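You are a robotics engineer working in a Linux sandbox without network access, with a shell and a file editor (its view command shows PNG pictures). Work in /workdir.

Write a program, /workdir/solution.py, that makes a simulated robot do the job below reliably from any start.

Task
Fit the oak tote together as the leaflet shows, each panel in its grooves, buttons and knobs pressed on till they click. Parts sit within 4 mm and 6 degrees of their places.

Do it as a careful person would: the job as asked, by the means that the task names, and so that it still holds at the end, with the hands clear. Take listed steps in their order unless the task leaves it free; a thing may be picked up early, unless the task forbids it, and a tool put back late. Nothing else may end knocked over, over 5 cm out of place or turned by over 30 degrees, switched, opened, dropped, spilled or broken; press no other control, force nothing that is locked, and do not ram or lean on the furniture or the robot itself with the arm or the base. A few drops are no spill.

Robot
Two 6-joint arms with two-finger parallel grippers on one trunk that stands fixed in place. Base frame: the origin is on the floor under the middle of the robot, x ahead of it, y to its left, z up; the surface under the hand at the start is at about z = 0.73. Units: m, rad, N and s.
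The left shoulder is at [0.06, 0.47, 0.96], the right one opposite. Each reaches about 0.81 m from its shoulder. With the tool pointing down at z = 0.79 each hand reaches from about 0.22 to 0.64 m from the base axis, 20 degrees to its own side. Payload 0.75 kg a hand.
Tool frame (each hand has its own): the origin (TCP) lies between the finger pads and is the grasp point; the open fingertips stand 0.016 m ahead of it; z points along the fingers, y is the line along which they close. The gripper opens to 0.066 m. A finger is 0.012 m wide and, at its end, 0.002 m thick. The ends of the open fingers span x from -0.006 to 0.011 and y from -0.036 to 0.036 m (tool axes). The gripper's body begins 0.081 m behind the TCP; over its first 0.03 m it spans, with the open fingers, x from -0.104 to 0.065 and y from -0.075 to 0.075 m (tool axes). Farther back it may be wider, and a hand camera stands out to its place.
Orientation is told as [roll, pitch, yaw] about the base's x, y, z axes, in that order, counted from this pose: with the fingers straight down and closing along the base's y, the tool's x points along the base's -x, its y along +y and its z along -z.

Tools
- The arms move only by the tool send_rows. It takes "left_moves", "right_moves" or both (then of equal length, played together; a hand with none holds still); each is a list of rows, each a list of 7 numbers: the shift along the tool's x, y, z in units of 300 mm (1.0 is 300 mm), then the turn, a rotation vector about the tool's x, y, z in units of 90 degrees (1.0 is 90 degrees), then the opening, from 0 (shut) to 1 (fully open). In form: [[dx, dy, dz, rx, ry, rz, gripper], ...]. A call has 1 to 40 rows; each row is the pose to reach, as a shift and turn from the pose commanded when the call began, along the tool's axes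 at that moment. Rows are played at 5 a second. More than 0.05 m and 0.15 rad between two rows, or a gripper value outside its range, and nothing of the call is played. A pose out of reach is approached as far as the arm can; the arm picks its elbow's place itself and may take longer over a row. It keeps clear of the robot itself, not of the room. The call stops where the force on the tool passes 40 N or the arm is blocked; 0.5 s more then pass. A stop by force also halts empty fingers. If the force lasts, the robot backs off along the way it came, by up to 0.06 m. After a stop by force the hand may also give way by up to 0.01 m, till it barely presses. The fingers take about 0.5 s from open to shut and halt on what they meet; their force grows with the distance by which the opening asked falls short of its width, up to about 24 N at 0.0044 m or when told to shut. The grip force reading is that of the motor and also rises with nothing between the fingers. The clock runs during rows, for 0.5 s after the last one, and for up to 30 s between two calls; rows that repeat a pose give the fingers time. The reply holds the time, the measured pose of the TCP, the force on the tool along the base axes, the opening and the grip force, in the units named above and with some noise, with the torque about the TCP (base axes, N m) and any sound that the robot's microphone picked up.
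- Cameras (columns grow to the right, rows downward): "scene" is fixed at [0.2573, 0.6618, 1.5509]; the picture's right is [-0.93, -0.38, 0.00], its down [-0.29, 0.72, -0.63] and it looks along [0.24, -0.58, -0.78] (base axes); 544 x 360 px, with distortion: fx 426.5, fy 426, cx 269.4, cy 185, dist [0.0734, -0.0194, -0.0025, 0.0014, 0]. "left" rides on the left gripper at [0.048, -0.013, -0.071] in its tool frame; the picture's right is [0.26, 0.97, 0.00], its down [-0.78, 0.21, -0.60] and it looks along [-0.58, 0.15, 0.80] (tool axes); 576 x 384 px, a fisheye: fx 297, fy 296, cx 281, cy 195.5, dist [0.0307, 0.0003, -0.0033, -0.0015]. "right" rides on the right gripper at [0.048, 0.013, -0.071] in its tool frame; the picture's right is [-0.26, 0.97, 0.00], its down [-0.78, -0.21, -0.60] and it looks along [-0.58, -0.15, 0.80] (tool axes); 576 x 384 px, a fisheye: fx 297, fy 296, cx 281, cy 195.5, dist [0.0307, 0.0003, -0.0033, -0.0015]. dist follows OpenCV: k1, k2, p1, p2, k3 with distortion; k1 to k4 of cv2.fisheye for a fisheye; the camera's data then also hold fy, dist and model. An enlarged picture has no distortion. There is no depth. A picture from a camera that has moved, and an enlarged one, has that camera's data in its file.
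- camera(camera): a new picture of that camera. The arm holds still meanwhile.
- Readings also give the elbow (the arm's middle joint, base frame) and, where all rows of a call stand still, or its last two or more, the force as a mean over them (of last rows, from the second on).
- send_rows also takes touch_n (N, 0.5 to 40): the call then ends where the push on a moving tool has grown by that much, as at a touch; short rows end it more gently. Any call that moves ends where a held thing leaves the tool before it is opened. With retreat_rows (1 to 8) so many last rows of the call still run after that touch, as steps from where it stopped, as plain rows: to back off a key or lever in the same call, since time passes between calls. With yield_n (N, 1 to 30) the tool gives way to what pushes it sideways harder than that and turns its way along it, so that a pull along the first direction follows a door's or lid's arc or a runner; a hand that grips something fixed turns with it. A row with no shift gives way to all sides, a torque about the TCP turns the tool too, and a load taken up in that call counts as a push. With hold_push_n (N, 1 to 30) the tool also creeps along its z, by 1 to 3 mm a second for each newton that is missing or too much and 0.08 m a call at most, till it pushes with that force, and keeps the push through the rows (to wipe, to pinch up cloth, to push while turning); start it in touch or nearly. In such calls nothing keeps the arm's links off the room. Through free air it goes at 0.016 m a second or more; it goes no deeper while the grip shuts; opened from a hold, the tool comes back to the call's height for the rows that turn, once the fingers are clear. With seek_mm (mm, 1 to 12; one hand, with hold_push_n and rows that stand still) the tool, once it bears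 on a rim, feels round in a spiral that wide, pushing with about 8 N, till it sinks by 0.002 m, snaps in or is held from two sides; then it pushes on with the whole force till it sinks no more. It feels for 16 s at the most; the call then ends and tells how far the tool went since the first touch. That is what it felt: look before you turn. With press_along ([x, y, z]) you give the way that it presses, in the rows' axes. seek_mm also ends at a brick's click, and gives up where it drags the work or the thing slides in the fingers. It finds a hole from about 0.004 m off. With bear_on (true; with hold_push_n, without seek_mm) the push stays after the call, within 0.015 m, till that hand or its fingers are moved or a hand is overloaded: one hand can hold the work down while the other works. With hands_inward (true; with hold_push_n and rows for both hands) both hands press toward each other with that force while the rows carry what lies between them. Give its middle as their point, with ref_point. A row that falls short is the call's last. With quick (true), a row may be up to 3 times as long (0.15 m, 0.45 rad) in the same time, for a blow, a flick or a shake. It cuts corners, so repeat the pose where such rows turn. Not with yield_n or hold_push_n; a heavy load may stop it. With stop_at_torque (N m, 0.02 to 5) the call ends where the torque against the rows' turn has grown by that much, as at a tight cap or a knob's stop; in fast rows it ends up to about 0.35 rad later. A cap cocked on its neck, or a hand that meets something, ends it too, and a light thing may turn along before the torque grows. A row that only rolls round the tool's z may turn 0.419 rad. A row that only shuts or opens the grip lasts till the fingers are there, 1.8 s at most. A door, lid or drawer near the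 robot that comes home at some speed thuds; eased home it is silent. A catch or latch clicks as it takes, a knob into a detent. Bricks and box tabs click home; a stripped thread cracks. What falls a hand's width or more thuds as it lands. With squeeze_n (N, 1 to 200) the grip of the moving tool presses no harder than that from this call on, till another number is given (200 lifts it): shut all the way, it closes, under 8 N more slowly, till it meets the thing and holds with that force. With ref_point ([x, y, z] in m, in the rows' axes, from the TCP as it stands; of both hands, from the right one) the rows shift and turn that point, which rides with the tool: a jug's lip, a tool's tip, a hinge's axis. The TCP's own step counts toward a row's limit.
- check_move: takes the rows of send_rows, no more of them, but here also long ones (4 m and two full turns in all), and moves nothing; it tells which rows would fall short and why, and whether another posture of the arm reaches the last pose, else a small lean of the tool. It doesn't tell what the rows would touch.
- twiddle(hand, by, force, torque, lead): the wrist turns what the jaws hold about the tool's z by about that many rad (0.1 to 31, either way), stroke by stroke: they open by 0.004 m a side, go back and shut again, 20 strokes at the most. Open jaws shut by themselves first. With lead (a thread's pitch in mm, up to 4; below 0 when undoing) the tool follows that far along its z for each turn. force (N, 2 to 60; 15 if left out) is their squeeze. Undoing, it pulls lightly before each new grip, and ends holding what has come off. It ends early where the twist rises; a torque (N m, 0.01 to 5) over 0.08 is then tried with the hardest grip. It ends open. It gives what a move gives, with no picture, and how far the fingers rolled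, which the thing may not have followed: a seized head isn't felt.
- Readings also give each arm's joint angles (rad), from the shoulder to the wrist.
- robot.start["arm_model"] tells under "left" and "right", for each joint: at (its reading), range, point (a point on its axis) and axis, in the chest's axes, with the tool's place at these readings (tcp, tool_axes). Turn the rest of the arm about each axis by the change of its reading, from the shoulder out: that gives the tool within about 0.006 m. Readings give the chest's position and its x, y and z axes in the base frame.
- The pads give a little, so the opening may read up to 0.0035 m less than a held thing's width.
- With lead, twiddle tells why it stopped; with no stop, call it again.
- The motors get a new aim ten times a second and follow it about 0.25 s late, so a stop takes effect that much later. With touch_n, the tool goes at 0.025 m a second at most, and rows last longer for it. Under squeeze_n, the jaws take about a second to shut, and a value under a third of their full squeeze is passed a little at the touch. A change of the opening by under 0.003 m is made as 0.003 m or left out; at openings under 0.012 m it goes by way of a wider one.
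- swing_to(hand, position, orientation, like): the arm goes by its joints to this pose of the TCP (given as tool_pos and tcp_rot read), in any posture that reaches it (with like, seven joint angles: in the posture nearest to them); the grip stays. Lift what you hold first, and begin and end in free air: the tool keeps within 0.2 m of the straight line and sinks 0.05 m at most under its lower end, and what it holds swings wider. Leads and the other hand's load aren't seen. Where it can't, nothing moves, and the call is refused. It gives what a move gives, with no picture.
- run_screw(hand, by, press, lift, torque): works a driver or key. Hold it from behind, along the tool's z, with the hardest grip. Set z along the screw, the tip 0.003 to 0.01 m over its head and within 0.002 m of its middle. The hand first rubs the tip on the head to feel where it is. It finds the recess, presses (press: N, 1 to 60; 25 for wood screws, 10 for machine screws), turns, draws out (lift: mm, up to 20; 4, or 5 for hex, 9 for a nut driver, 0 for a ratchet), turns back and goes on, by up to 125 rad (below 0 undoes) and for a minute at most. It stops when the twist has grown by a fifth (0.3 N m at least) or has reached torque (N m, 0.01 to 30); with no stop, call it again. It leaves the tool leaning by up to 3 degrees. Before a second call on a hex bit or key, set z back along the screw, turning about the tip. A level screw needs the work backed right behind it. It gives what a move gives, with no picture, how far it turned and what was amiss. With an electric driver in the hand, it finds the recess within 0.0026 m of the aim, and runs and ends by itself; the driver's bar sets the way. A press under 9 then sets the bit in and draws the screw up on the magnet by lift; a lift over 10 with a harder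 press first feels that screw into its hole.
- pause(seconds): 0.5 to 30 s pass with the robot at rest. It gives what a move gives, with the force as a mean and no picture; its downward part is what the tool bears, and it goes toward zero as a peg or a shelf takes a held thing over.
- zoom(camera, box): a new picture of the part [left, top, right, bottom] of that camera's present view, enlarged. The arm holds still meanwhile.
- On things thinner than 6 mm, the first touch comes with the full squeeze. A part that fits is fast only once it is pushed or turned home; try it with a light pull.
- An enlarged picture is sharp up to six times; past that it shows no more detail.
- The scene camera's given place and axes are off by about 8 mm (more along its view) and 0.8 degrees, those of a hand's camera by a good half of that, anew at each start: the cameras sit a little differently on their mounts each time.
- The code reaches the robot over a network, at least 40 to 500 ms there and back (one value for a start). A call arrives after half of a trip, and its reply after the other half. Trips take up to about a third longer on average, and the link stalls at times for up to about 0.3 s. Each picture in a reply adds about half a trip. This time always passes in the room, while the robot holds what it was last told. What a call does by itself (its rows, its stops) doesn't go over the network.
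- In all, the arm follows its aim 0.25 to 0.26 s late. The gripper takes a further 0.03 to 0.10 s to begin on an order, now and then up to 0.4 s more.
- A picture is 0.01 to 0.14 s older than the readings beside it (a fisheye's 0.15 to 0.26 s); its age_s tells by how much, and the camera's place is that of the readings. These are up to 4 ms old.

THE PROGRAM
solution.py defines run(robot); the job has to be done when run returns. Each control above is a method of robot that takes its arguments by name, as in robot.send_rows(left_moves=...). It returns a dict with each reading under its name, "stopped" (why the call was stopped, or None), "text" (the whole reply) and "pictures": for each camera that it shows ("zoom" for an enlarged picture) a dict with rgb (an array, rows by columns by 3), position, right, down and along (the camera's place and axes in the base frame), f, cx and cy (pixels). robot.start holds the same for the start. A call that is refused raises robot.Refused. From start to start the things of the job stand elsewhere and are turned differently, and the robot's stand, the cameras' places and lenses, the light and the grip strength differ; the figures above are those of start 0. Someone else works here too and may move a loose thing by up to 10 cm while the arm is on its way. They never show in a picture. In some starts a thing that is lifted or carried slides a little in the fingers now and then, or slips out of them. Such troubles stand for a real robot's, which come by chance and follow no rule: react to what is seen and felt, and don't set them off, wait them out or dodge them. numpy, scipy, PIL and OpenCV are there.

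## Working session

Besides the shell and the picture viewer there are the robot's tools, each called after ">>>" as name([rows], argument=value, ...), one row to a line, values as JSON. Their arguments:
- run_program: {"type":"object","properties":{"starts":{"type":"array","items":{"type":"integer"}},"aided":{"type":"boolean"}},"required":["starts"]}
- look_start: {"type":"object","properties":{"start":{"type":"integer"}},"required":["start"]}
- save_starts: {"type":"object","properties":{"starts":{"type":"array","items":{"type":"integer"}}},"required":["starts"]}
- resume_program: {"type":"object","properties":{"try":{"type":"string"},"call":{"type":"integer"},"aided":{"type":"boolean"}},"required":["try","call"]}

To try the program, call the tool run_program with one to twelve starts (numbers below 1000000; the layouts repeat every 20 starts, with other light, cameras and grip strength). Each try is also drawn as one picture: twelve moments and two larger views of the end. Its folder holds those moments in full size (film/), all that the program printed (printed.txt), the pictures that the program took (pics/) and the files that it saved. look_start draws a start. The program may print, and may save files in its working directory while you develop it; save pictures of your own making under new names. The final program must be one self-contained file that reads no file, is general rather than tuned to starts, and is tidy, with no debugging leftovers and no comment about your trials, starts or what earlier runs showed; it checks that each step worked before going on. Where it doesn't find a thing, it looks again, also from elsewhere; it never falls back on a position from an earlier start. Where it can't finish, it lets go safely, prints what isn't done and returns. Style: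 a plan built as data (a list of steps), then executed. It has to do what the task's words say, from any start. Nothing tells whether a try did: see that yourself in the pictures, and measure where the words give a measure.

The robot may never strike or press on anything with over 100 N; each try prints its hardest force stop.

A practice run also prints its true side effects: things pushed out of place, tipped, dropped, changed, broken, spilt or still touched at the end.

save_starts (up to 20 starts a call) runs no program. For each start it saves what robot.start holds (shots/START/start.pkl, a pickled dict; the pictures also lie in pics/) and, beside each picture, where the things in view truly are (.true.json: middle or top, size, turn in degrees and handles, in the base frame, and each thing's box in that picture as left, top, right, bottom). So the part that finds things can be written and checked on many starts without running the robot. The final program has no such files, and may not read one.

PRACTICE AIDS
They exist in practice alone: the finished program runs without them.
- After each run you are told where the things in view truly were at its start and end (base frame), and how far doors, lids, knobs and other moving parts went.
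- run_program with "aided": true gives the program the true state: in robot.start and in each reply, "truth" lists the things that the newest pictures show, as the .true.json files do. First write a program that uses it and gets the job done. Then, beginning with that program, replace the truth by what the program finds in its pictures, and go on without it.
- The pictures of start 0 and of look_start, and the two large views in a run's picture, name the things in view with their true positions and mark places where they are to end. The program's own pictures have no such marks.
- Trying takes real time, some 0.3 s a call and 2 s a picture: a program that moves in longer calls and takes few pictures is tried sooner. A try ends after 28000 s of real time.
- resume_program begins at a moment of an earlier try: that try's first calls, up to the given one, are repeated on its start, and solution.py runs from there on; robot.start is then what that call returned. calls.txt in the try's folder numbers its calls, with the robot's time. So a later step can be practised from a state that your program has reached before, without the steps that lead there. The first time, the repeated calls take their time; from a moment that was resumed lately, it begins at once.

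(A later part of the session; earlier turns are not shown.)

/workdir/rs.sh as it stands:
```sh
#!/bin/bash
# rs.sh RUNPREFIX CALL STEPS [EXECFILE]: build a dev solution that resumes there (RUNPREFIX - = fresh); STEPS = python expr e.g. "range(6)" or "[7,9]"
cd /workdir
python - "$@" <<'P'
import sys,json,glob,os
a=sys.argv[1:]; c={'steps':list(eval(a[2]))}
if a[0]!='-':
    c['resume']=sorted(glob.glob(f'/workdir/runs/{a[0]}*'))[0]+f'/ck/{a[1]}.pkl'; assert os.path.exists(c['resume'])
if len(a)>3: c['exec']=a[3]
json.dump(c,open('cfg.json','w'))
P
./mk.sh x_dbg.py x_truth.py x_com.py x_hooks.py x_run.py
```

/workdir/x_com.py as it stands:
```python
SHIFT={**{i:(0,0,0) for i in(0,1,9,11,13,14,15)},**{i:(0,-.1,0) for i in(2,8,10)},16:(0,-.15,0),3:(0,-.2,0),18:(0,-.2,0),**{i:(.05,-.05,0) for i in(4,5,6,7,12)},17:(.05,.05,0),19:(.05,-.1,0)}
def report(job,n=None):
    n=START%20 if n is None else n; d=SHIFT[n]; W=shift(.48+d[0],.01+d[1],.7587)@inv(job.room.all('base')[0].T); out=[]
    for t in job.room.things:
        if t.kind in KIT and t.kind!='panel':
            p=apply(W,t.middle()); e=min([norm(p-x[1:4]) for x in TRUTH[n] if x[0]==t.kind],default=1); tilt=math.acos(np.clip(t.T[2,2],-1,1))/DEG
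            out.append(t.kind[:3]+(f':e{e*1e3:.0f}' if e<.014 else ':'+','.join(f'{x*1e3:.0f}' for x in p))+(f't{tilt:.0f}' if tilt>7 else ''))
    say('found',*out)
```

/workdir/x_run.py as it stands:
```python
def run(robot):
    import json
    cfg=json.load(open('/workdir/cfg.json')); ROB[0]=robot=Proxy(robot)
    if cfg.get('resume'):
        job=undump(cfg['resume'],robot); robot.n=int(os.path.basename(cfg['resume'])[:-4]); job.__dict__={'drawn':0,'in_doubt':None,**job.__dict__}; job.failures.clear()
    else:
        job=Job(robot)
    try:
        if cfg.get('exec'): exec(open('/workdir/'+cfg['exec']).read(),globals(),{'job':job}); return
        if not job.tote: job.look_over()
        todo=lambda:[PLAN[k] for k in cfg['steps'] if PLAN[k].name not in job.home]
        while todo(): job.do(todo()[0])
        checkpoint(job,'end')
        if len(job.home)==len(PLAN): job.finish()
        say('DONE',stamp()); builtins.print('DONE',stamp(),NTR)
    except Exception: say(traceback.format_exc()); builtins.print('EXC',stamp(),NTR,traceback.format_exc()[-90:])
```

```bash
cd /workdir && ./rs.sh - 0 "range(19)" && du -sh runs && df -h /workdir | tail -1
```

```text
08:05:14
21G	runs
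/dev/vda        252G   23G   59G  28% /
```

>>> run_program(starts=[80,83,86,87,90,91,93,94,95,98])

```text
start 80: the program ran to its end; ended at 2373 s after 1133 calls; force stops 1, the hardest at 40 N; side effects: none; picture: runs/035_start80/film.png
truly, at the start (base frame, m): corner post middle [0.591, 0.397, 0.787], turned -169.0 degrees; corner post middle [0.593, 0.229, 0.787], turned 108.0 degrees; corner post middle [0.356, 0.16, 0.787], turned -177.0 degrees; corner post middle [0.533, 0.177, 0.787], turned -68.0 degrees; tall post middle [0.52, 0.225, 0.835], turned -90.0 degrees; tall post middle [0.52, 0.291, 0.835], turned -90.0 degrees; ply panel middle [0.335, -0.23, 0.778], turned -90.0 degrees; ply panel middle [0.381, -0.23, 0.778], turned -90.0 degrees; ply panel middle [0.427, -0.23, 0.778], turned -90.0 degrees; ply panel middle [0.473, -0.23, 0.778], turned -90.0 degrees; ply panel middle [0.519, -0.23, 0.778], turned -90.0 degrees; ply panel middle [0.565, -0.23, 0.778], turned -90.0 degrees; carrying bar middle [0.307, -0.034, 0.749], turned 59.0 degrees; red button middle [0.274, 0.323, 0.746], turned -153.0 degrees; red button middle [0.631, 0.167, 0.748], turned -100.0 degrees; red button middle [0.379, 0.342, 0.748], turned -111.0 degrees
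truly, at the end (base frame, m): corner post middle [0.422, 0.126, 0.791], turned -90.0 degrees; corner post middle [0.422, -0.106, 0.791], turned -1.0 degrees; corner post middle [0.538, -0.106, 0.791], turned 92.0 degrees; corner post middle [0.539, 0.126, 0.791], turned -178.0 degrees; tall post middle [0.422, 0.01, 0.835], turned -91.0 degrees; tall post middle [0.538, 0.01, 0.835], turned -90.0 degrees; ply panel middle [0.481, -0.107, 0.794], turned 0.0 degrees; ply panel middle [0.48, 0.126, 0.794], turned 0.0 degrees; ply panel middle [0.539, 0.069, 0.794], turned -90.0 degrees; ply panel middle [0.422, 0.069, 0.794], turned -90.0 degrees; ply panel middle [0.422, -0.048, 0.794], turned -90.0 degrees; ply panel middle [0.539, -0.048, 0.794], turned -90.0 degrees; carrying bar middle [0.48, 0.01, 0.909], turned 0.0 degrees; red button middle [0.422, -0.106, 0.84], turned 8.0 degrees; red button middle [0.422, 0.126, 0.84], turned 169.0 degrees; red button middle [0.538, -0.106, 0.84], turned -152.0 degrees
DONE [1133 t2373 cpu362 m374] [2]

start 83: the program ran to its end; ended at 2142 s after 1254 calls; force stops 0; side effects: none; picture: runs/035_start83/film.png
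truly, at the start (base frame, m): corner post middle [0.366, -0.27, 0.787], turned -29.0 degrees; corner post middle [0.347, -0.05, 0.752], turned -16.0 degrees; corner post middle [0.606, -0.094, 0.787], turned -8.0 degrees; corner post middle [0.545, 0.186, 0.787], turned -72.0 degrees; tall post middle [0.52, 0.025, 0.835], turned -90.0 degrees; tall post middle [0.52, 0.091, 0.835], turned -90.0 degrees; ply panel middle [0.335, -0.43, 0.778], turned -90.0 degrees; ply panel middle [0.381, -0.43, 0.778], turned -90.0 degrees; ply panel middle [0.427, -0.43, 0.778], turned -90.0 degrees; ply panel middle [0.473, -0.43, 0.778], turned -90.0 degrees; ply panel middle [0.519, -0.43, 0.778], turned -90.0 degrees; ply panel middle [0.565, -0.43, 0.778], turned -90.0 degrees; carrying bar middle [0.255, -0.076, 0.743], turned -89.0 degrees; red button middle [0.285, 0.14, 0.748], turned -174.0 degrees; red button middle [0.605, 0.072, 0.748], turned 90.0 degrees; red button middle [0.463, 0.218, 0.745], turned 152.0 degrees
truly, at the end (base frame, m): corner post middle [0.539, -0.076, 0.791], turned -179.0 degrees; corner post middle [0.422, -0.308, 0.791], turned -1.0 degrees; corner post middle [0.538, -0.308, 0.791], turned 90.0 degrees; corner post middle [0.423, -0.076, 0.791], turned -92.0 degrees; tall post middle [0.539, -0.192, 0.835], turned -88.0 degrees; tall post middle [0.423, -0.192, 0.835], turned -90.0 degrees; ply panel middle [0.481, -0.309, 0.794], turned 0.0 degrees; ply panel middle [0.423, -0.25, 0.794], turned 90.0 degrees; ply panel middle [0.481, -0.076, 0.794], turned 0.0 degrees; ply panel middle [0.539, -0.251, 0.794], turned -90.0 degrees; ply panel middle [0.423, -0.135, 0.794], turned -90.0 degrees; ply panel middle [0.539, -0.134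, 0.794], turned 90.0 degrees; carrying bar middle [0.48, -0.192, 0.909], turned -180.0 degrees; red button middle [0.539, -0.076, 0.84], turned 148.0 degrees; red button middle [0.422, -0.308, 0.84], turned -51.0 degrees; red button middle [0.538, -0.308, 0.84], turned 10.0 degrees
DONE [1254 t2142 cpu358 m393] [2]

start 86: the program ran to its end; ended at 2099 s after 1005 calls; force stops 0; side effects: none; picture: runs/035_start86/film.png
truly, at the start (base frame, m): corner post middle [0.311, -0.111, 0.778], turned -104.0 degrees; corner post middle [0.373, 0.067, 0.787], turned -168.0 degrees; corner post middle [0.459, 0.304, 0.787], turned 41.0 degrees; corner post middle [0.584, 0.341, 0.787], turned -34.0 degrees; tall post middle [0.57, 0.175, 0.835], turned -90.0 degrees; tall post middle [0.57, 0.241, 0.835], turned -90.0 degrees; ply panel middle [0.385, -0.28, 0.778], turned -90.0 degrees; ply panel middle [0.431, -0.28, 0.778], turned -90.0 degrees; ply panel middle [0.477, -0.28, 0.778], turned -90.0 degrees; ply panel middle [0.523, -0.28, 0.778], turned -90.0 degrees; ply panel middle [0.569, -0.28, 0.778], turned -90.0 degrees; ply panel middle [0.615, -0.28, 0.778], turned -90.0 degrees; carrying bar middle [0.385, -0.04, 0.749], turned -88.0 degrees; red button middle [0.322, 0.217, 0.745], turned 171.0 degrees; red button middle [0.664, 0.317, 0.748], turned 105.0 degrees; red button middle [0.344, 0.152, 0.748], turned -141.0 degrees
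truly, at the end (base frame, m): corner post middle [0.589, -0.156, 0.791], turned 90.0 degrees; corner post middle [0.588, 0.076, 0.791], turned -180.0 degrees; corner post middle [0.473, -0.156, 0.791], turned 0.0 degrees; corner post middle [0.472, 0.076, 0.791], turned -90.0 degrees; tall post middle [0.589, -0.04, 0.835], turned 91.0 degrees; tall post middle [0.473, -0.04, 0.835], turned -90.0 degrees; ply panel middle [0.589, -0.098, 0.794], turned -90.0 degrees; ply panel middle [0.472, 0.019, 0.794], turned -89.0 degrees; ply panel middle [0.588, 0.018, 0.794], turned -90.0 degrees; ply panel middle [0.473, -0.099, 0.794], turned 90.0 degrees; ply panel middle [0.529, 0.076, 0.794], turned 0.0 degrees; ply panel middle [0.531, -0.156, 0.794], turned -180.0 degrees; carrying bar middle [0.53, -0.04, 0.909], turned 180.0 degrees; red button middle [0.588, 0.076, 0.84], turned -54.0 degrees; red button middle [0.472, 0.076, 0.84], turned 103.0 degrees; red button middle [0.589, -0.156, 0.84], turned -127.0 degrees
DONE [1005 t2098 cpu294 m360] [0]

start 87: the program ran to its end; ended at 2188 s after 1114 calls; force stops 0; side effects: none; picture: runs/035_start87/film.png
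truly, at the start (base frame, m): corner post middle [0.532, 0.294, 0.787], turned -128.0 degrees; corner post middle [0.422, 0.287, 0.787], turned 95.0 degrees; corner post middle [0.744, 0.261, 0.743], turned 96.0 degrees; corner post middle [0.389, 0.122, 0.787], turned -98.0 degrees; tall post middle [0.57, 0.175, 0.835], turned -90.0 degrees; tall post middle [0.57, 0.241, 0.835], turned -90.0 degrees; ply panel middle [0.385, -0.28, 0.778], turned -90.0 degrees; ply panel middle [0.431, -0.28, 0.778], turned -90.0 degrees; ply panel middle [0.477, -0.28, 0.778], turned -90.0 degrees; ply panel middle [0.523, -0.28, 0.778], turned -90.0 degrees; ply panel middle [0.569, -0.28, 0.778], turned -90.0 degrees; ply panel middle [0.615, -0.28, 0.778], turned -90.0 degrees; carrying bar middle [0.37, -0.026, 0.749], turned 63.0 degrees; red button middle [0.441, 0.127, 0.748], turned 103.0 degrees; red button middle [0.4, 0.38, 0.739], turned 64.0 degrees; red button middle [0.625, 0.153, 0.748], turned 157.0 degrees
truly, at the end (base frame, m): corner post middle [0.472, -0.157, 0.791], turned 0.0 degrees; corner post middle [0.589, 0.075, 0.791], turned 180.0 degrees; corner post middle [0.588, -0.157, 0.791], turned 91.0 degrees; corner post middle [0.473, 0.076, 0.791], turned -90.0 degrees; tall post middle [0.589, -0.041, 0.835], turned 88.0 degrees; tall post middle [0.473, -0.041, 0.835], turned -90.0 degrees; ply panel middle [0.589, 0.017, 0.794], turned 90.0 degrees; ply panel middle [0.473, 0.017, 0.794], turned -90.0 degrees; ply panel middle [0.472, -0.099, 0.794], turned -91.0 degrees; ply panel middle [0.532, 0.076, 0.794], turned 0.0 degrees; ply panel middle [0.588, -0.099, 0.794], turned -90.0 degrees; ply panel middle [0.53, -0.157, 0.794], turned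 180.0 degrees; carrying bar middle [0.53, -0.041, 0.909], turned 0.0 degrees; red button middle [0.472, -0.157, 0.84], turned 166.0 degrees; red button middle [0.473, 0.076, 0.84], turned 31.0 degrees; red button middle [0.589, 0.075, 0.84], turned 155.0 degrees
DONE [1114 t2188 cpu342 m405] [1]

start 90: the program ran to its end; ended at 2138 s after 1092 calls; force stops 0; side effects: none; picture: runs/035_start90/film.png
truly, at the start (base frame, m): corner post middle [0.295, 0.052, 0.787], turned 51.0 degrees; corner post middle [0.606, 0.035, 0.787], turned 112.0 degrees; corner post middle [0.702, 0.26, 0.743], turned -49.0 degrees; corner post middle [0.327, 0.296, 0.787], turned -22.0 degrees; tall post middle [0.52, 0.125, 0.835], turned -90.0 degrees; tall post middle [0.52, 0.191, 0.835], turned -90.0 degrees; ply panel middle [0.335, -0.33, 0.778], turned -90.0 degrees; ply panel middle [0.381, -0.33, 0.778], turned -90.0 degrees; ply panel middle [0.427, -0.33, 0.778], turned -90.0 degrees; ply panel middle [0.473, -0.33, 0.778], turned -90.0 degrees; ply panel middle [0.519, -0.33, 0.778], turned -90.0 degrees; ply panel middle [0.565, -0.33, 0.778], turned -90.0 degrees; carrying bar middle [0.318, -0.101, 0.749], turned 118.0 degrees; red button middle [0.581, 0.251, 0.748], turned -165.0 degrees; red button middle [0.434, 0.296, 0.748], turned -132.0 degrees; red button middle [0.27, 0.219, 0.744], turned 134.0 degrees
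truly, at the end (base frame, m): corner post middle [0.538, 0.025, 0.791], turned 180.0 degrees; corner post middle [0.422, 0.026, 0.791], turned -90.0 degrees; corner post middle [0.422, -0.207, 0.791], turned 0.0 degrees; corner post middle [0.538, -0.207, 0.791], turned 90.0 degrees; tall post middle [0.422, -0.09, 0.835], turned -90.0 degrees; tall post middle [0.538, -0.09, 0.835], turned -90.0 degrees; ply panel middle [0.422, -0.032, 0.794], turned 90.0 degrees; ply panel middle [0.422, -0.148, 0.794], turned 90.0 degrees; ply panel middle [0.538, -0.033, 0.794], turned -90.0 degrees; ply panel middle [0.538, -0.149, 0.794], turned -90.0 degrees; ply panel middle [0.48, 0.026, 0.794], turned 0.0 degrees; ply panel middle [0.48, -0.207, 0.794], turned 0.0 degrees; carrying bar middle [0.48, -0.09, 0.909], turned 0.0 degrees; red button middle [0.422, -0.207, 0.84], turned -163.0 degrees; red button middle [0.422, 0.026, 0.84], turned -173.0 degrees; red button middle [0.538, 0.025, 0.84], turned -108.0 degrees
DONE [1092 t2138 cpu340 m379] [1]

start 91: the program ran to its end; ended at 2172 s after 1035 calls; force stops 0; side effects: none; picture: runs/035_start91/film.png
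truly, at the start (base frame, m): corner post middle [0.308, 0.007, 0.787], turned -101.0 degrees; corner post middle [0.431, 0.19, 0.787], turned -3.0 degrees; corner post middle [0.595, 0.07, 0.787], turned -124.0 degrees; corner post middle [0.38, 0.423, 0.778], turned -122.0 degrees; tall post middle [0.52, 0.225, 0.835], turned -90.0 degrees; tall post middle [0.52, 0.291, 0.835], turned -90.0 degrees; ply panel middle [0.335, -0.23, 0.778], turned -90.0 degrees; ply panel middle [0.381, -0.23, 0.778], turned -90.0 degrees; ply panel middle [0.427, -0.23, 0.778], turned -90.0 degrees; ply panel middle [0.473, -0.23, 0.778], turned -90.0 degrees; ply panel middle [0.519, -0.23, 0.778], turned -90.0 degrees; ply panel middle [0.565, -0.23, 0.778], turned -90.0 degrees; carrying bar middle [0.254, -0.174, 0.743], turned 87.0 degrees; red button middle [0.462, 0.427, 0.739], turned -177.0 degrees; red button middle [0.646, 0.33, 0.746], turned -142.0 degrees; red button middle [0.341, 0.155, 0.748], turned 84.0 degrees
truly, at the end (base frame, m): corner post middle [0.539, 0.125, 0.791], turned -179.0 degrees; corner post middle [0.538, -0.107, 0.791], turned 92.0 degrees; corner post middle [0.422, -0.107, 0.791], turned 0.0 degrees; corner post middle [0.422, 0.126, 0.791], turned -90.0 degrees; tall post middle [0.422, 0.009, 0.835], turned -90.0 degrees; tall post middle [0.538, 0.009, 0.835], turned -90.0 degrees; ply panel middle [0.48, -0.107, 0.794], turned 0.0 degrees; ply panel middle [0.481, 0.125, 0.794], turned -1.0 degrees; ply panel middle [0.539, 0.067, 0.794], turned -90.0 degrees; ply panel middle [0.423, 0.068, 0.794], turned -90.0 degrees; ply panel middle [0.423, -0.049, 0.794], turned -90.0 degrees; ply panel middle [0.538, -0.05, 0.794],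 turned -90.0 degrees; carrying bar middle [0.48, 0.009, 0.909], turned 0.0 degrees; red button middle [0.422, -0.107, 0.84], turned 35.0 degrees; red button middle [0.538, -0.107, 0.84], turned 119.0 degrees; red button middle [0.539, 0.125, 0.84], turned -155.0 degrees
DONE [1035 t2172 cpu337 m423] [0]

start 93: the program ran to its end; ended at 3812 s after 1647 calls; force stops 0; side effects: tt knob1 is still touched; picture: runs/035_start93/film.png
truly, at the start (base frame, m): corner post middle [0.436, 0.357, 0.787], turned 163.0 degrees; corner post middle [0.567, 0.304, 0.787], turned 62.0 degrees; corner post middle [0.619, 0.334, 0.787], turned -8.0 degrees; corner post middle [0.62, 0.015, 0.787], turned -62.0 degrees; tall post middle [0.52, 0.225, 0.835], turned -90.0 degrees; tall post middle [0.52, 0.291, 0.835], turned -90.0 degrees; ply panel middle [0.335, -0.23, 0.778], turned -90.0 degrees; ply panel middle [0.381, -0.23, 0.778], turned -90.0 degrees; ply panel middle [0.427, -0.23, 0.778], turned -90.0 degrees; ply panel middle [0.473, -0.23, 0.778], turned -90.0 degrees; ply panel middle [0.519, -0.23, 0.778], turned -90.0 degrees; ply panel middle [0.565, -0.23, 0.778], turned -90.0 degrees; carrying bar middle [0.325, 0.117, 0.749], turned -121.0 degrees; red button middle [0.289, 0.339, 0.748], turned -121.0 degrees; red button middle [0.37, 0.426, 0.739], turned -22.0 degrees; red button middle [0.258, 0.237, 0.739], turned 1.0 degrees
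truly, at the end (base frame, m): corner post middle [0.538, 0.126, 0.791], turned 180.0 degrees; corner post middle [0.421, 0.126, 0.792], turned -91.0 degrees; corner post middle [0.421, -0.106, 0.792], turned 0.0 degrees; corner post middle [0.538, -0.107, 0.792], turned 90.0 degrees; tall post middle [0.418, 0.009, 0.836], turned -90.0 degrees; tall post middle [0.529, 0.004, 0.852], turned -93.0 degrees; ply panel middle [0.479, -0.107, 0.794], turned -1.0 degrees; ply panel middle [0.479, 0.126, 0.794], turned -179.0 degrees; ply panel middle [0.42, -0.049, 0.795], turned 91.0 degrees; ply panel middle [0.42, 0.068, 0.795], turned -91.0 degrees; ply panel middle [0.534, 0.069, 0.794], turned -95.0 degrees; ply panel middle [0.533, -0.05, 0.796], turned -84.0 degrees; carrying bar middle [0.471, 0.002, 0.924], turned 175.0 degrees; red button middle [0.538, 0.126, 0.84], turned 93.0 degrees; red button middle [0.42, 0.126, 0.84], turned -63.0 degrees; red button middle [0.42, -0.106, 0.84], turned 120.0 degrees
EXC [1647 t3812 cpu462 m379] [12] le(f"the {step.name} failed too often")
<run_path>.Trouble: the far knob failed too often

start 94: the program ran to its end; ended at 1828 s after 1088 calls; force stops 0; side effects: none; picture: runs/035_start94/film.png
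truly, at the start (base frame, m): corner post middle [0.485, 0.332, 0.787], turned 103.0 degrees; corner post middle [0.683, 0.207, 0.747], turned -73.0 degrees; corner post middle [0.306, 0.312, 0.787], turned 78.0 degrees; corner post middle [0.349, 0.082, 0.787], turned -26.0 degrees; tall post middle [0.52, 0.225, 0.835], turned -90.0 degrees; tall post middle [0.52, 0.291, 0.835], turned -90.0 degrees; ply panel middle [0.335, -0.23, 0.778], turned -90.0 degrees; ply panel middle [0.381, -0.23, 0.778], turned -90.0 degrees; ply panel middle [0.427, -0.23, 0.778], turned -90.0 degrees; ply panel middle [0.473, -0.23, 0.778], turned -90.0 degrees; ply panel middle [0.519, -0.23, 0.778], turned -90.0 degrees; ply panel middle [0.565, -0.23, 0.778], turned -90.0 degrees; carrying bar middle [0.297, -0.028, 0.749], turned -79.0 degrees; red button middle [0.606, 0.386, 0.748], turned -141.0 degrees; red button middle [0.592, 0.089, 0.748], turned 173.0 degrees; red button middle [0.602, 0.293, 0.748], turned 9.0 degrees
truly, at the end (base frame, m): corner post middle [0.376, -0.128, 0.752], turned -132.0 degrees; corner post middle [0.681, 0.205, 0.744], turned -72.0 degrees; corner post middle [0.539, 0.128, 0.791], turned 180.0 degrees; corner post middle [0.31, 0.147, 0.752], turned -10.0 degrees; tall post middle [0.424, 0.011, 0.835], turned -89.0 degrees; tall post middle [0.54, 0.012, 0.835], turned -88.0 degrees; ply panel middle [0.335, -0.23, 0.778], turned -90.0 degrees; ply panel middle [0.381, -0.23, 0.778], turned -90.0 degrees; ply panel middle [0.427, -0.23, 0.778], turned -90.0 degrees; ply panel middle [0.473, -0.23, 0.778], turned -90.0 degrees; ply panel middle [0.519, -0.23, 0.778], turned -90.0 degrees; ply panel middle [0.565, -0.23, 0.778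], turned -90.0 degrees; carrying bar middle [0.297, -0.028, 0.749], turned -79.0 degrees; red button middle [0.606, 0.386, 0.748], turned -141.0 degrees; red button middle [0.388, 0.229, 0.768], turned -152.0 degrees; red button middle [0.588, 0.235, 0.748], turned -65.0 degrees
EXC [1088 t1828 cpu479 m399] [10] he {step.name} failed too often")
<run_path>.Trouble: the far right post failed too often

start 95: the program ran to its end; ended at 2174 s after 1114 calls; force stops 0; side effects: none; picture: runs/035_start95/film.png
truly, at the start (base frame, m): corner post middle [0.34, -0.071, 0.787], turned -83.0 degrees; corner post middle [0.405, 0.376, 0.787], turned 133.0 degrees; corner post middle [0.346, 0.378, 0.787], turned -74.0 degrees; corner post middle [0.326, 0.166, 0.787], turned 76.0 degrees; tall post middle [0.52, 0.225, 0.835], turned -90.0 degrees; tall post middle [0.52, 0.291, 0.835], turned -90.0 degrees; ply panel middle [0.335, -0.23, 0.778], turned -90.0 degrees; ply panel middle [0.381, -0.23, 0.778], turned -90.0 degrees; ply panel middle [0.427, -0.23, 0.778], turned -90.0 degrees; ply panel middle [0.473, -0.23, 0.778], turned -90.0 degrees; ply panel middle [0.519, -0.23, 0.778], turned -90.0 degrees; ply panel middle [0.565, -0.23, 0.778], turned -90.0 degrees; carrying bar middle [0.32, 0.03, 0.749], turned -82.0 degrees; red button middle [0.577, 0.416, 0.746], turned -24.0 degrees; red button middle [0.273, 0.274, 0.745], turned -76.0 degrees; red button middle [0.514, 0.417, 0.745], turned 111.0 degrees
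truly, at the end (base frame, m): corner post middle [0.538, -0.107, 0.791], turned 91.0 degrees; corner post middle [0.423, 0.126, 0.791], turned -91.0 degrees; corner post middle [0.423, -0.107, 0.791], turned -1.0 degrees; corner post middle [0.539, 0.125, 0.791], turned -179.0 degrees; tall post middle [0.423, 0.009, 0.835], turned -90.0 degrees; tall post middle [0.539, 0.009, 0.835], turned -90.0 degrees; ply panel middle [0.48, -0.107, 0.794], turned 0.0 degrees; ply panel middle [0.481, 0.125, 0.794], turned -1.0 degrees; ply panel middle [0.423, 0.067, 0.794], turned -90.0 degrees; ply panel middle [0.423, -0.049, 0.794], turned 90.0 degrees; ply panel middle [0.539, 0.067, 0.794], turned -90.0 degrees; ply panel middle [0.539, -0.05, 0.794], turned -90.0 degrees; carrying bar middle [0.48, 0.009, 0.909], turned 0.0 degrees; red button middle [0.423, -0.107, 0.84], turned 169.0 degrees; red button middle [0.423, 0.126, 0.84], turned 154.0 degrees; red button middle [0.538, -0.107, 0.84], turned -111.0 degrees
DONE [1114 t2174 cpu419 m408] [3]

start 98: the program ran to its end; ended at 1927 s after 972 calls; force stops 0; side effects: none; picture: runs/035_start98/film.png
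truly, at the start (base frame, m): corner post middle [0.47, 0.156, 0.787], turned 103.0 degrees; corner post middle [0.467, 0.228, 0.778], turned 99.0 degrees; corner post middle [0.309, -0.248, 0.787], turned -39.0 degrees; corner post middle [0.542, -0.021, 0.787], turned 13.0 degrees; tall post middle [0.52, 0.025, 0.835], turned -90.0 degrees; tall post middle [0.52, 0.091, 0.835], turned -90.0 degrees; ply panel middle [0.335, -0.43, 0.778], turned -90.0 degrees; ply panel middle [0.381, -0.43, 0.778], turned -90.0 degrees; ply panel middle [0.427, -0.43, 0.778], turned -90.0 degrees; ply panel middle [0.473, -0.43, 0.778], turned -90.0 degrees; ply panel middle [0.519, -0.43, 0.778], turned -90.0 degrees; ply panel middle [0.565, -0.43, 0.778], turned -90.0 degrees; carrying bar middle [0.304, -0.106, 0.749], turned 118.0 degrees; red button middle [0.573, 0.061, 0.748], turned -149.0 degrees; red button middle [0.623, 0.138, 0.748], turned -71.0 degrees; red button middle [0.273, 0.187, 0.745], turned -164.0 degrees
truly, at the end (base frame, m): corner post middle [0.422, -0.306, 0.791], turned -2.0 degrees; corner post middle [0.422, -0.074, 0.791], turned -91.0 degrees; corner post middle [0.538, -0.074, 0.791], turned -180.0 degrees; corner post middle [0.538, -0.306, 0.791], turned 92.0 degrees; tall post middle [0.538, -0.19, 0.835], turned -90.0 degrees; tall post middle [0.422, -0.19, 0.835], turned -90.0 degrees; ply panel middle [0.422, -0.248, 0.794], turned 90.0 degrees; ply panel middle [0.421, -0.132, 0.794], turned -90.0 degrees; ply panel middle [0.538, -0.247, 0.794], turned -91.0 degrees; ply panel middle [0.479, -0.307, 0.794], turned 0.0 degrees; ply panel middle [0.481, -0.074, 0.794], turned 180.0 degrees; ply panel middle [0.538, -0.132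, 0.794], turned -90.0 degrees; carrying bar middle [0.48, -0.19, 0.909], turned -180.0 degrees; red button middle [0.422, -0.306, 0.84], turned -15.0 degrees; red button middle [0.422, -0.074, 0.84], turned -112.0 degrees; red button middle [0.538, -0.074, 0.84], turned -30.0 degrees
DONE [972 t1927 cpu277 m354] [1]
```

```bash
cd /workdir && grep -E "PRINT|searched|DRAG|ABANDON" runs/035_start*/out.txt | cut -c1-220; cat lg.sh
```

```text
runs/035_start80/out.txt:PRINT [395 t901 cpu178 m374] far right panel: the right hand cannot go straight there
runs/035_start80/out.txt:PRINT [1009 t2162 cpu342 m374] far knob: the knob has slipped in the fingers
runs/035_start83/out.txt:PRINT [327 t617 cpu138 m393] near left post: the near left post does not go in
runs/035_start83/out.txt:PRINT [431 t744 cpu170 m393] near left post: the near left post does not go in
runs/035_start87/out.txt:PRINT [775 t1573 cpu280 m405] far right button: the button is not where it was seen
runs/035_start87/out.txt:[785 t1600 cpu283 m405] searched {'button': 1} found [('button', array([412.,  79., 748.]), 1)]
runs/035_start90/out.txt:PRINT [759 t1535 cpu284 m379] far right button: the button is not where it was seen
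runs/035_start90/out.txt:[769 t1563 cpu287 m379] searched {'button': 1} found [('button', array([340.,  -6., 748.]), 2)]
runs/035_start93/out.txt:PRINT [358 t881 cpu169 m379] far left panel: the panel has slipped in the fingers
runs/035_start93/out.txt:PRINT [884 t1930 cpu285 m379] bar: the bar is not where it was seen
runs/035_start93/out.txt:[894 t1956 cpu286 m379] searched {'bar': 1} found [('bar', array([334.,  93., 749.]), 1)]
runs/035_start93/out.txt:PRINT [987 t2149 cpu311 m379] far knob: the knob is not in its place
runs/035_start93/out.txt:[995 t2167 cpu314 m379] searched {'knob': 1} found []
runs/035_start93/out.txt:[1035 t2282 cpu320 m379] searched {'knob': 1} found []
runs/035_start93/out.txt:[1073 t2389 cpu323 m379] searched {'knob': 1} found []
runs/035_start93/out.txt:PRINT [1142 t2503 cpu337 m379] far knob: the knob has slipped in the fingers
runs/035_start93/out.txt:PRINT [1144 t2503 cpu344 m379] far knob: no grasp brings the knob to its place
runs/035_start93/out.txt:[1144 t2503 cpu344 m379] ABANDON
runs/035_start93/out.txt:[1159 t2554 cpu347 m379] searched {'knob': 2} found [('knob', array([282., -67., 752.]), 91)]
runs/035_start93/out.txt:[1197 t2662 cpu354 m379] searched {'knob': 1} found []
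runs/035_start93/out.txt:[1235 t2770 cpu357 m379] searched {'knob': 1} found []
runs/035_start93/out.txt:PRINT [1305 t2933 cpu383 m379] far knob: the knob has slipped in the fingers
runs/035_start93/out.txt:PRINT [1337 t2981 cpu391 m379] far knob: the knob has slipped in the fingers
runs/035_start93/out.txt:PRINT [1396 t3114 cpu413 m379] far knob: the knob has slipped in the fingers
runs/035_start93/out.txt:[1396 t3114 cpu413 m379] ABANDON
runs/035_start93/out.txt:[1411 t3153 cpu416 m379] searched {'knob': 2} found [('knob', array([291., -47., 751.]), 1)]
runs/035_start93/out.txt:[1449 t3260 cpu421 m379] searched {'knob': 1} found []
runs/035_start93/out.txt:[1487 t3368 cpu425 m379] searched {'knob': 1} found []
runs/035_start93/out.txt:PRINT [1500 t3404 cpu430 m379] far knob: the base is not where it was seen
runs/035_start93/out.txt:PRINT [1520 t3455 cpu437 m379] far knob: the base is not where it was seen
runs/035_start93/out.txt:PRINT [1536 t3493 cpu441 m379] far knob: the base is not where it was seen
runs/035_start93/out.txt:[1536 t3493 cpu441 m379] ABANDON
runs/035_start93/out.txt:[1550 t3534 cpu444 m379] searched {'knob': 2} found [('knob', array([293., -41., 751.]), 1)]
runs/035_start93/out.txt:[1589 t3642 cpu451 m379] searched {'knob': 1} found []
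runs/035_start93/out.txt:[1627 t3750 cpu455 m379] searched {'knob': 1} found []
runs/035_start93/out.txt:PRINT [1647 t3812 cpu462 m379] far knob: the base is not where it was seen
runs/035_start94/out.txt:PRINT [338 t728 cpu228 m399] far right post: the far right post does not go in
runs/035_start94/out.txt:PRINT [366 t789 cpu253 m399] far right post: the corner post has slipped in the fingers
runs/035_start94/out.txt:PRINT [379 t824 cpu277 m399] far right post: the corner post has slipped in the fingers
runs/035_start94/out.txt:[379 t824 cpu277 m399] ABANDON
runs/035_start94/out.txt:[394 t864 cpu284 m399] searched {'corner post': 1} found [('corner post', array([ 375., -127.,  755.]), 91)]
runs/035_start94/out.txt:PRINT [506 t1026 cpu308 m399] far right post: the far right post does not go in
runs/035_start94/out.txt:PRINT [618 t1151 cpu330 m399] far right post: the far right post does not go in
runs/035_start94/out.txt:PRINT [727 t1281 cpu362 m399] far right post: the far right post does not go in
runs/035_start94/out.txt:[727 t1281 cpu362 m399] ABANDON
runs/035_start94/out.txt:[743 t1337 cpu370 m399] searched {'corner post': 1} found [('corner post', array([305., 119., 752.]), 90)]
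runs/035_start94/out.txt:PRINT [878 t1548 cpu414 m399] far right post: the far right post does not go in
runs/035_start94/out.txt:PRINT [980 t1666 cpu443 m399] far right post: the far right post does not go in
runs/035_start94/out.txt:PRINT [1071 t1771 cpu468 m399] far right post: the far right post does not go in
runs/035_start94/out.txt:[1071 t1771 cpu468 m399] ABANDON
runs/035_start94/out.txt:[1086 t1814 cpu477 m399] searched {'corner post': 1} found [('corner post', array([310., 146., 752.]), 90)]
runs/035_start94/out.txt:PRINT [1088 t1828 cpu479 m399] far right post: the knob is no longer where it was seen
runs/035_start95/out.txt:PRINT [813 t1608 cpu316 m408] near left button: the button has slipped in the fingers
runs/035_start95/out.txt:PRINT [834 t1649 cpu321 m408] near left button: the button has slipped in the fingers
runs/035_start95/out.txt:PRINT [954 t1871 cpu370 m408] bar: the left hand cannot go straight there
runs/035_start98/out.txt:PRINT [712 t1432 cpu217 m354] near left button: the button is not where it was seen
runs/035_start98/out.txt:[721 t1448 cpu219 m354] searched {'button': 1} found [('button', array([561., 155., 748.]), 1)]
#!/bin/bash
# lg.sh RUN_START FROMSTEP NLINES [WIDTH]
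sed -n "/^STEP $2 /,\$p" /workdir/runs/$1/out.txt | grep -v -e 'hold v0' -e CHECKPOINT | sed -e 's/ cpu[0-9]*//' -e 's/ F\[/ F[/' | tr -s ' ' | head -${3:-30} | cut -c1-${4:-200}
```

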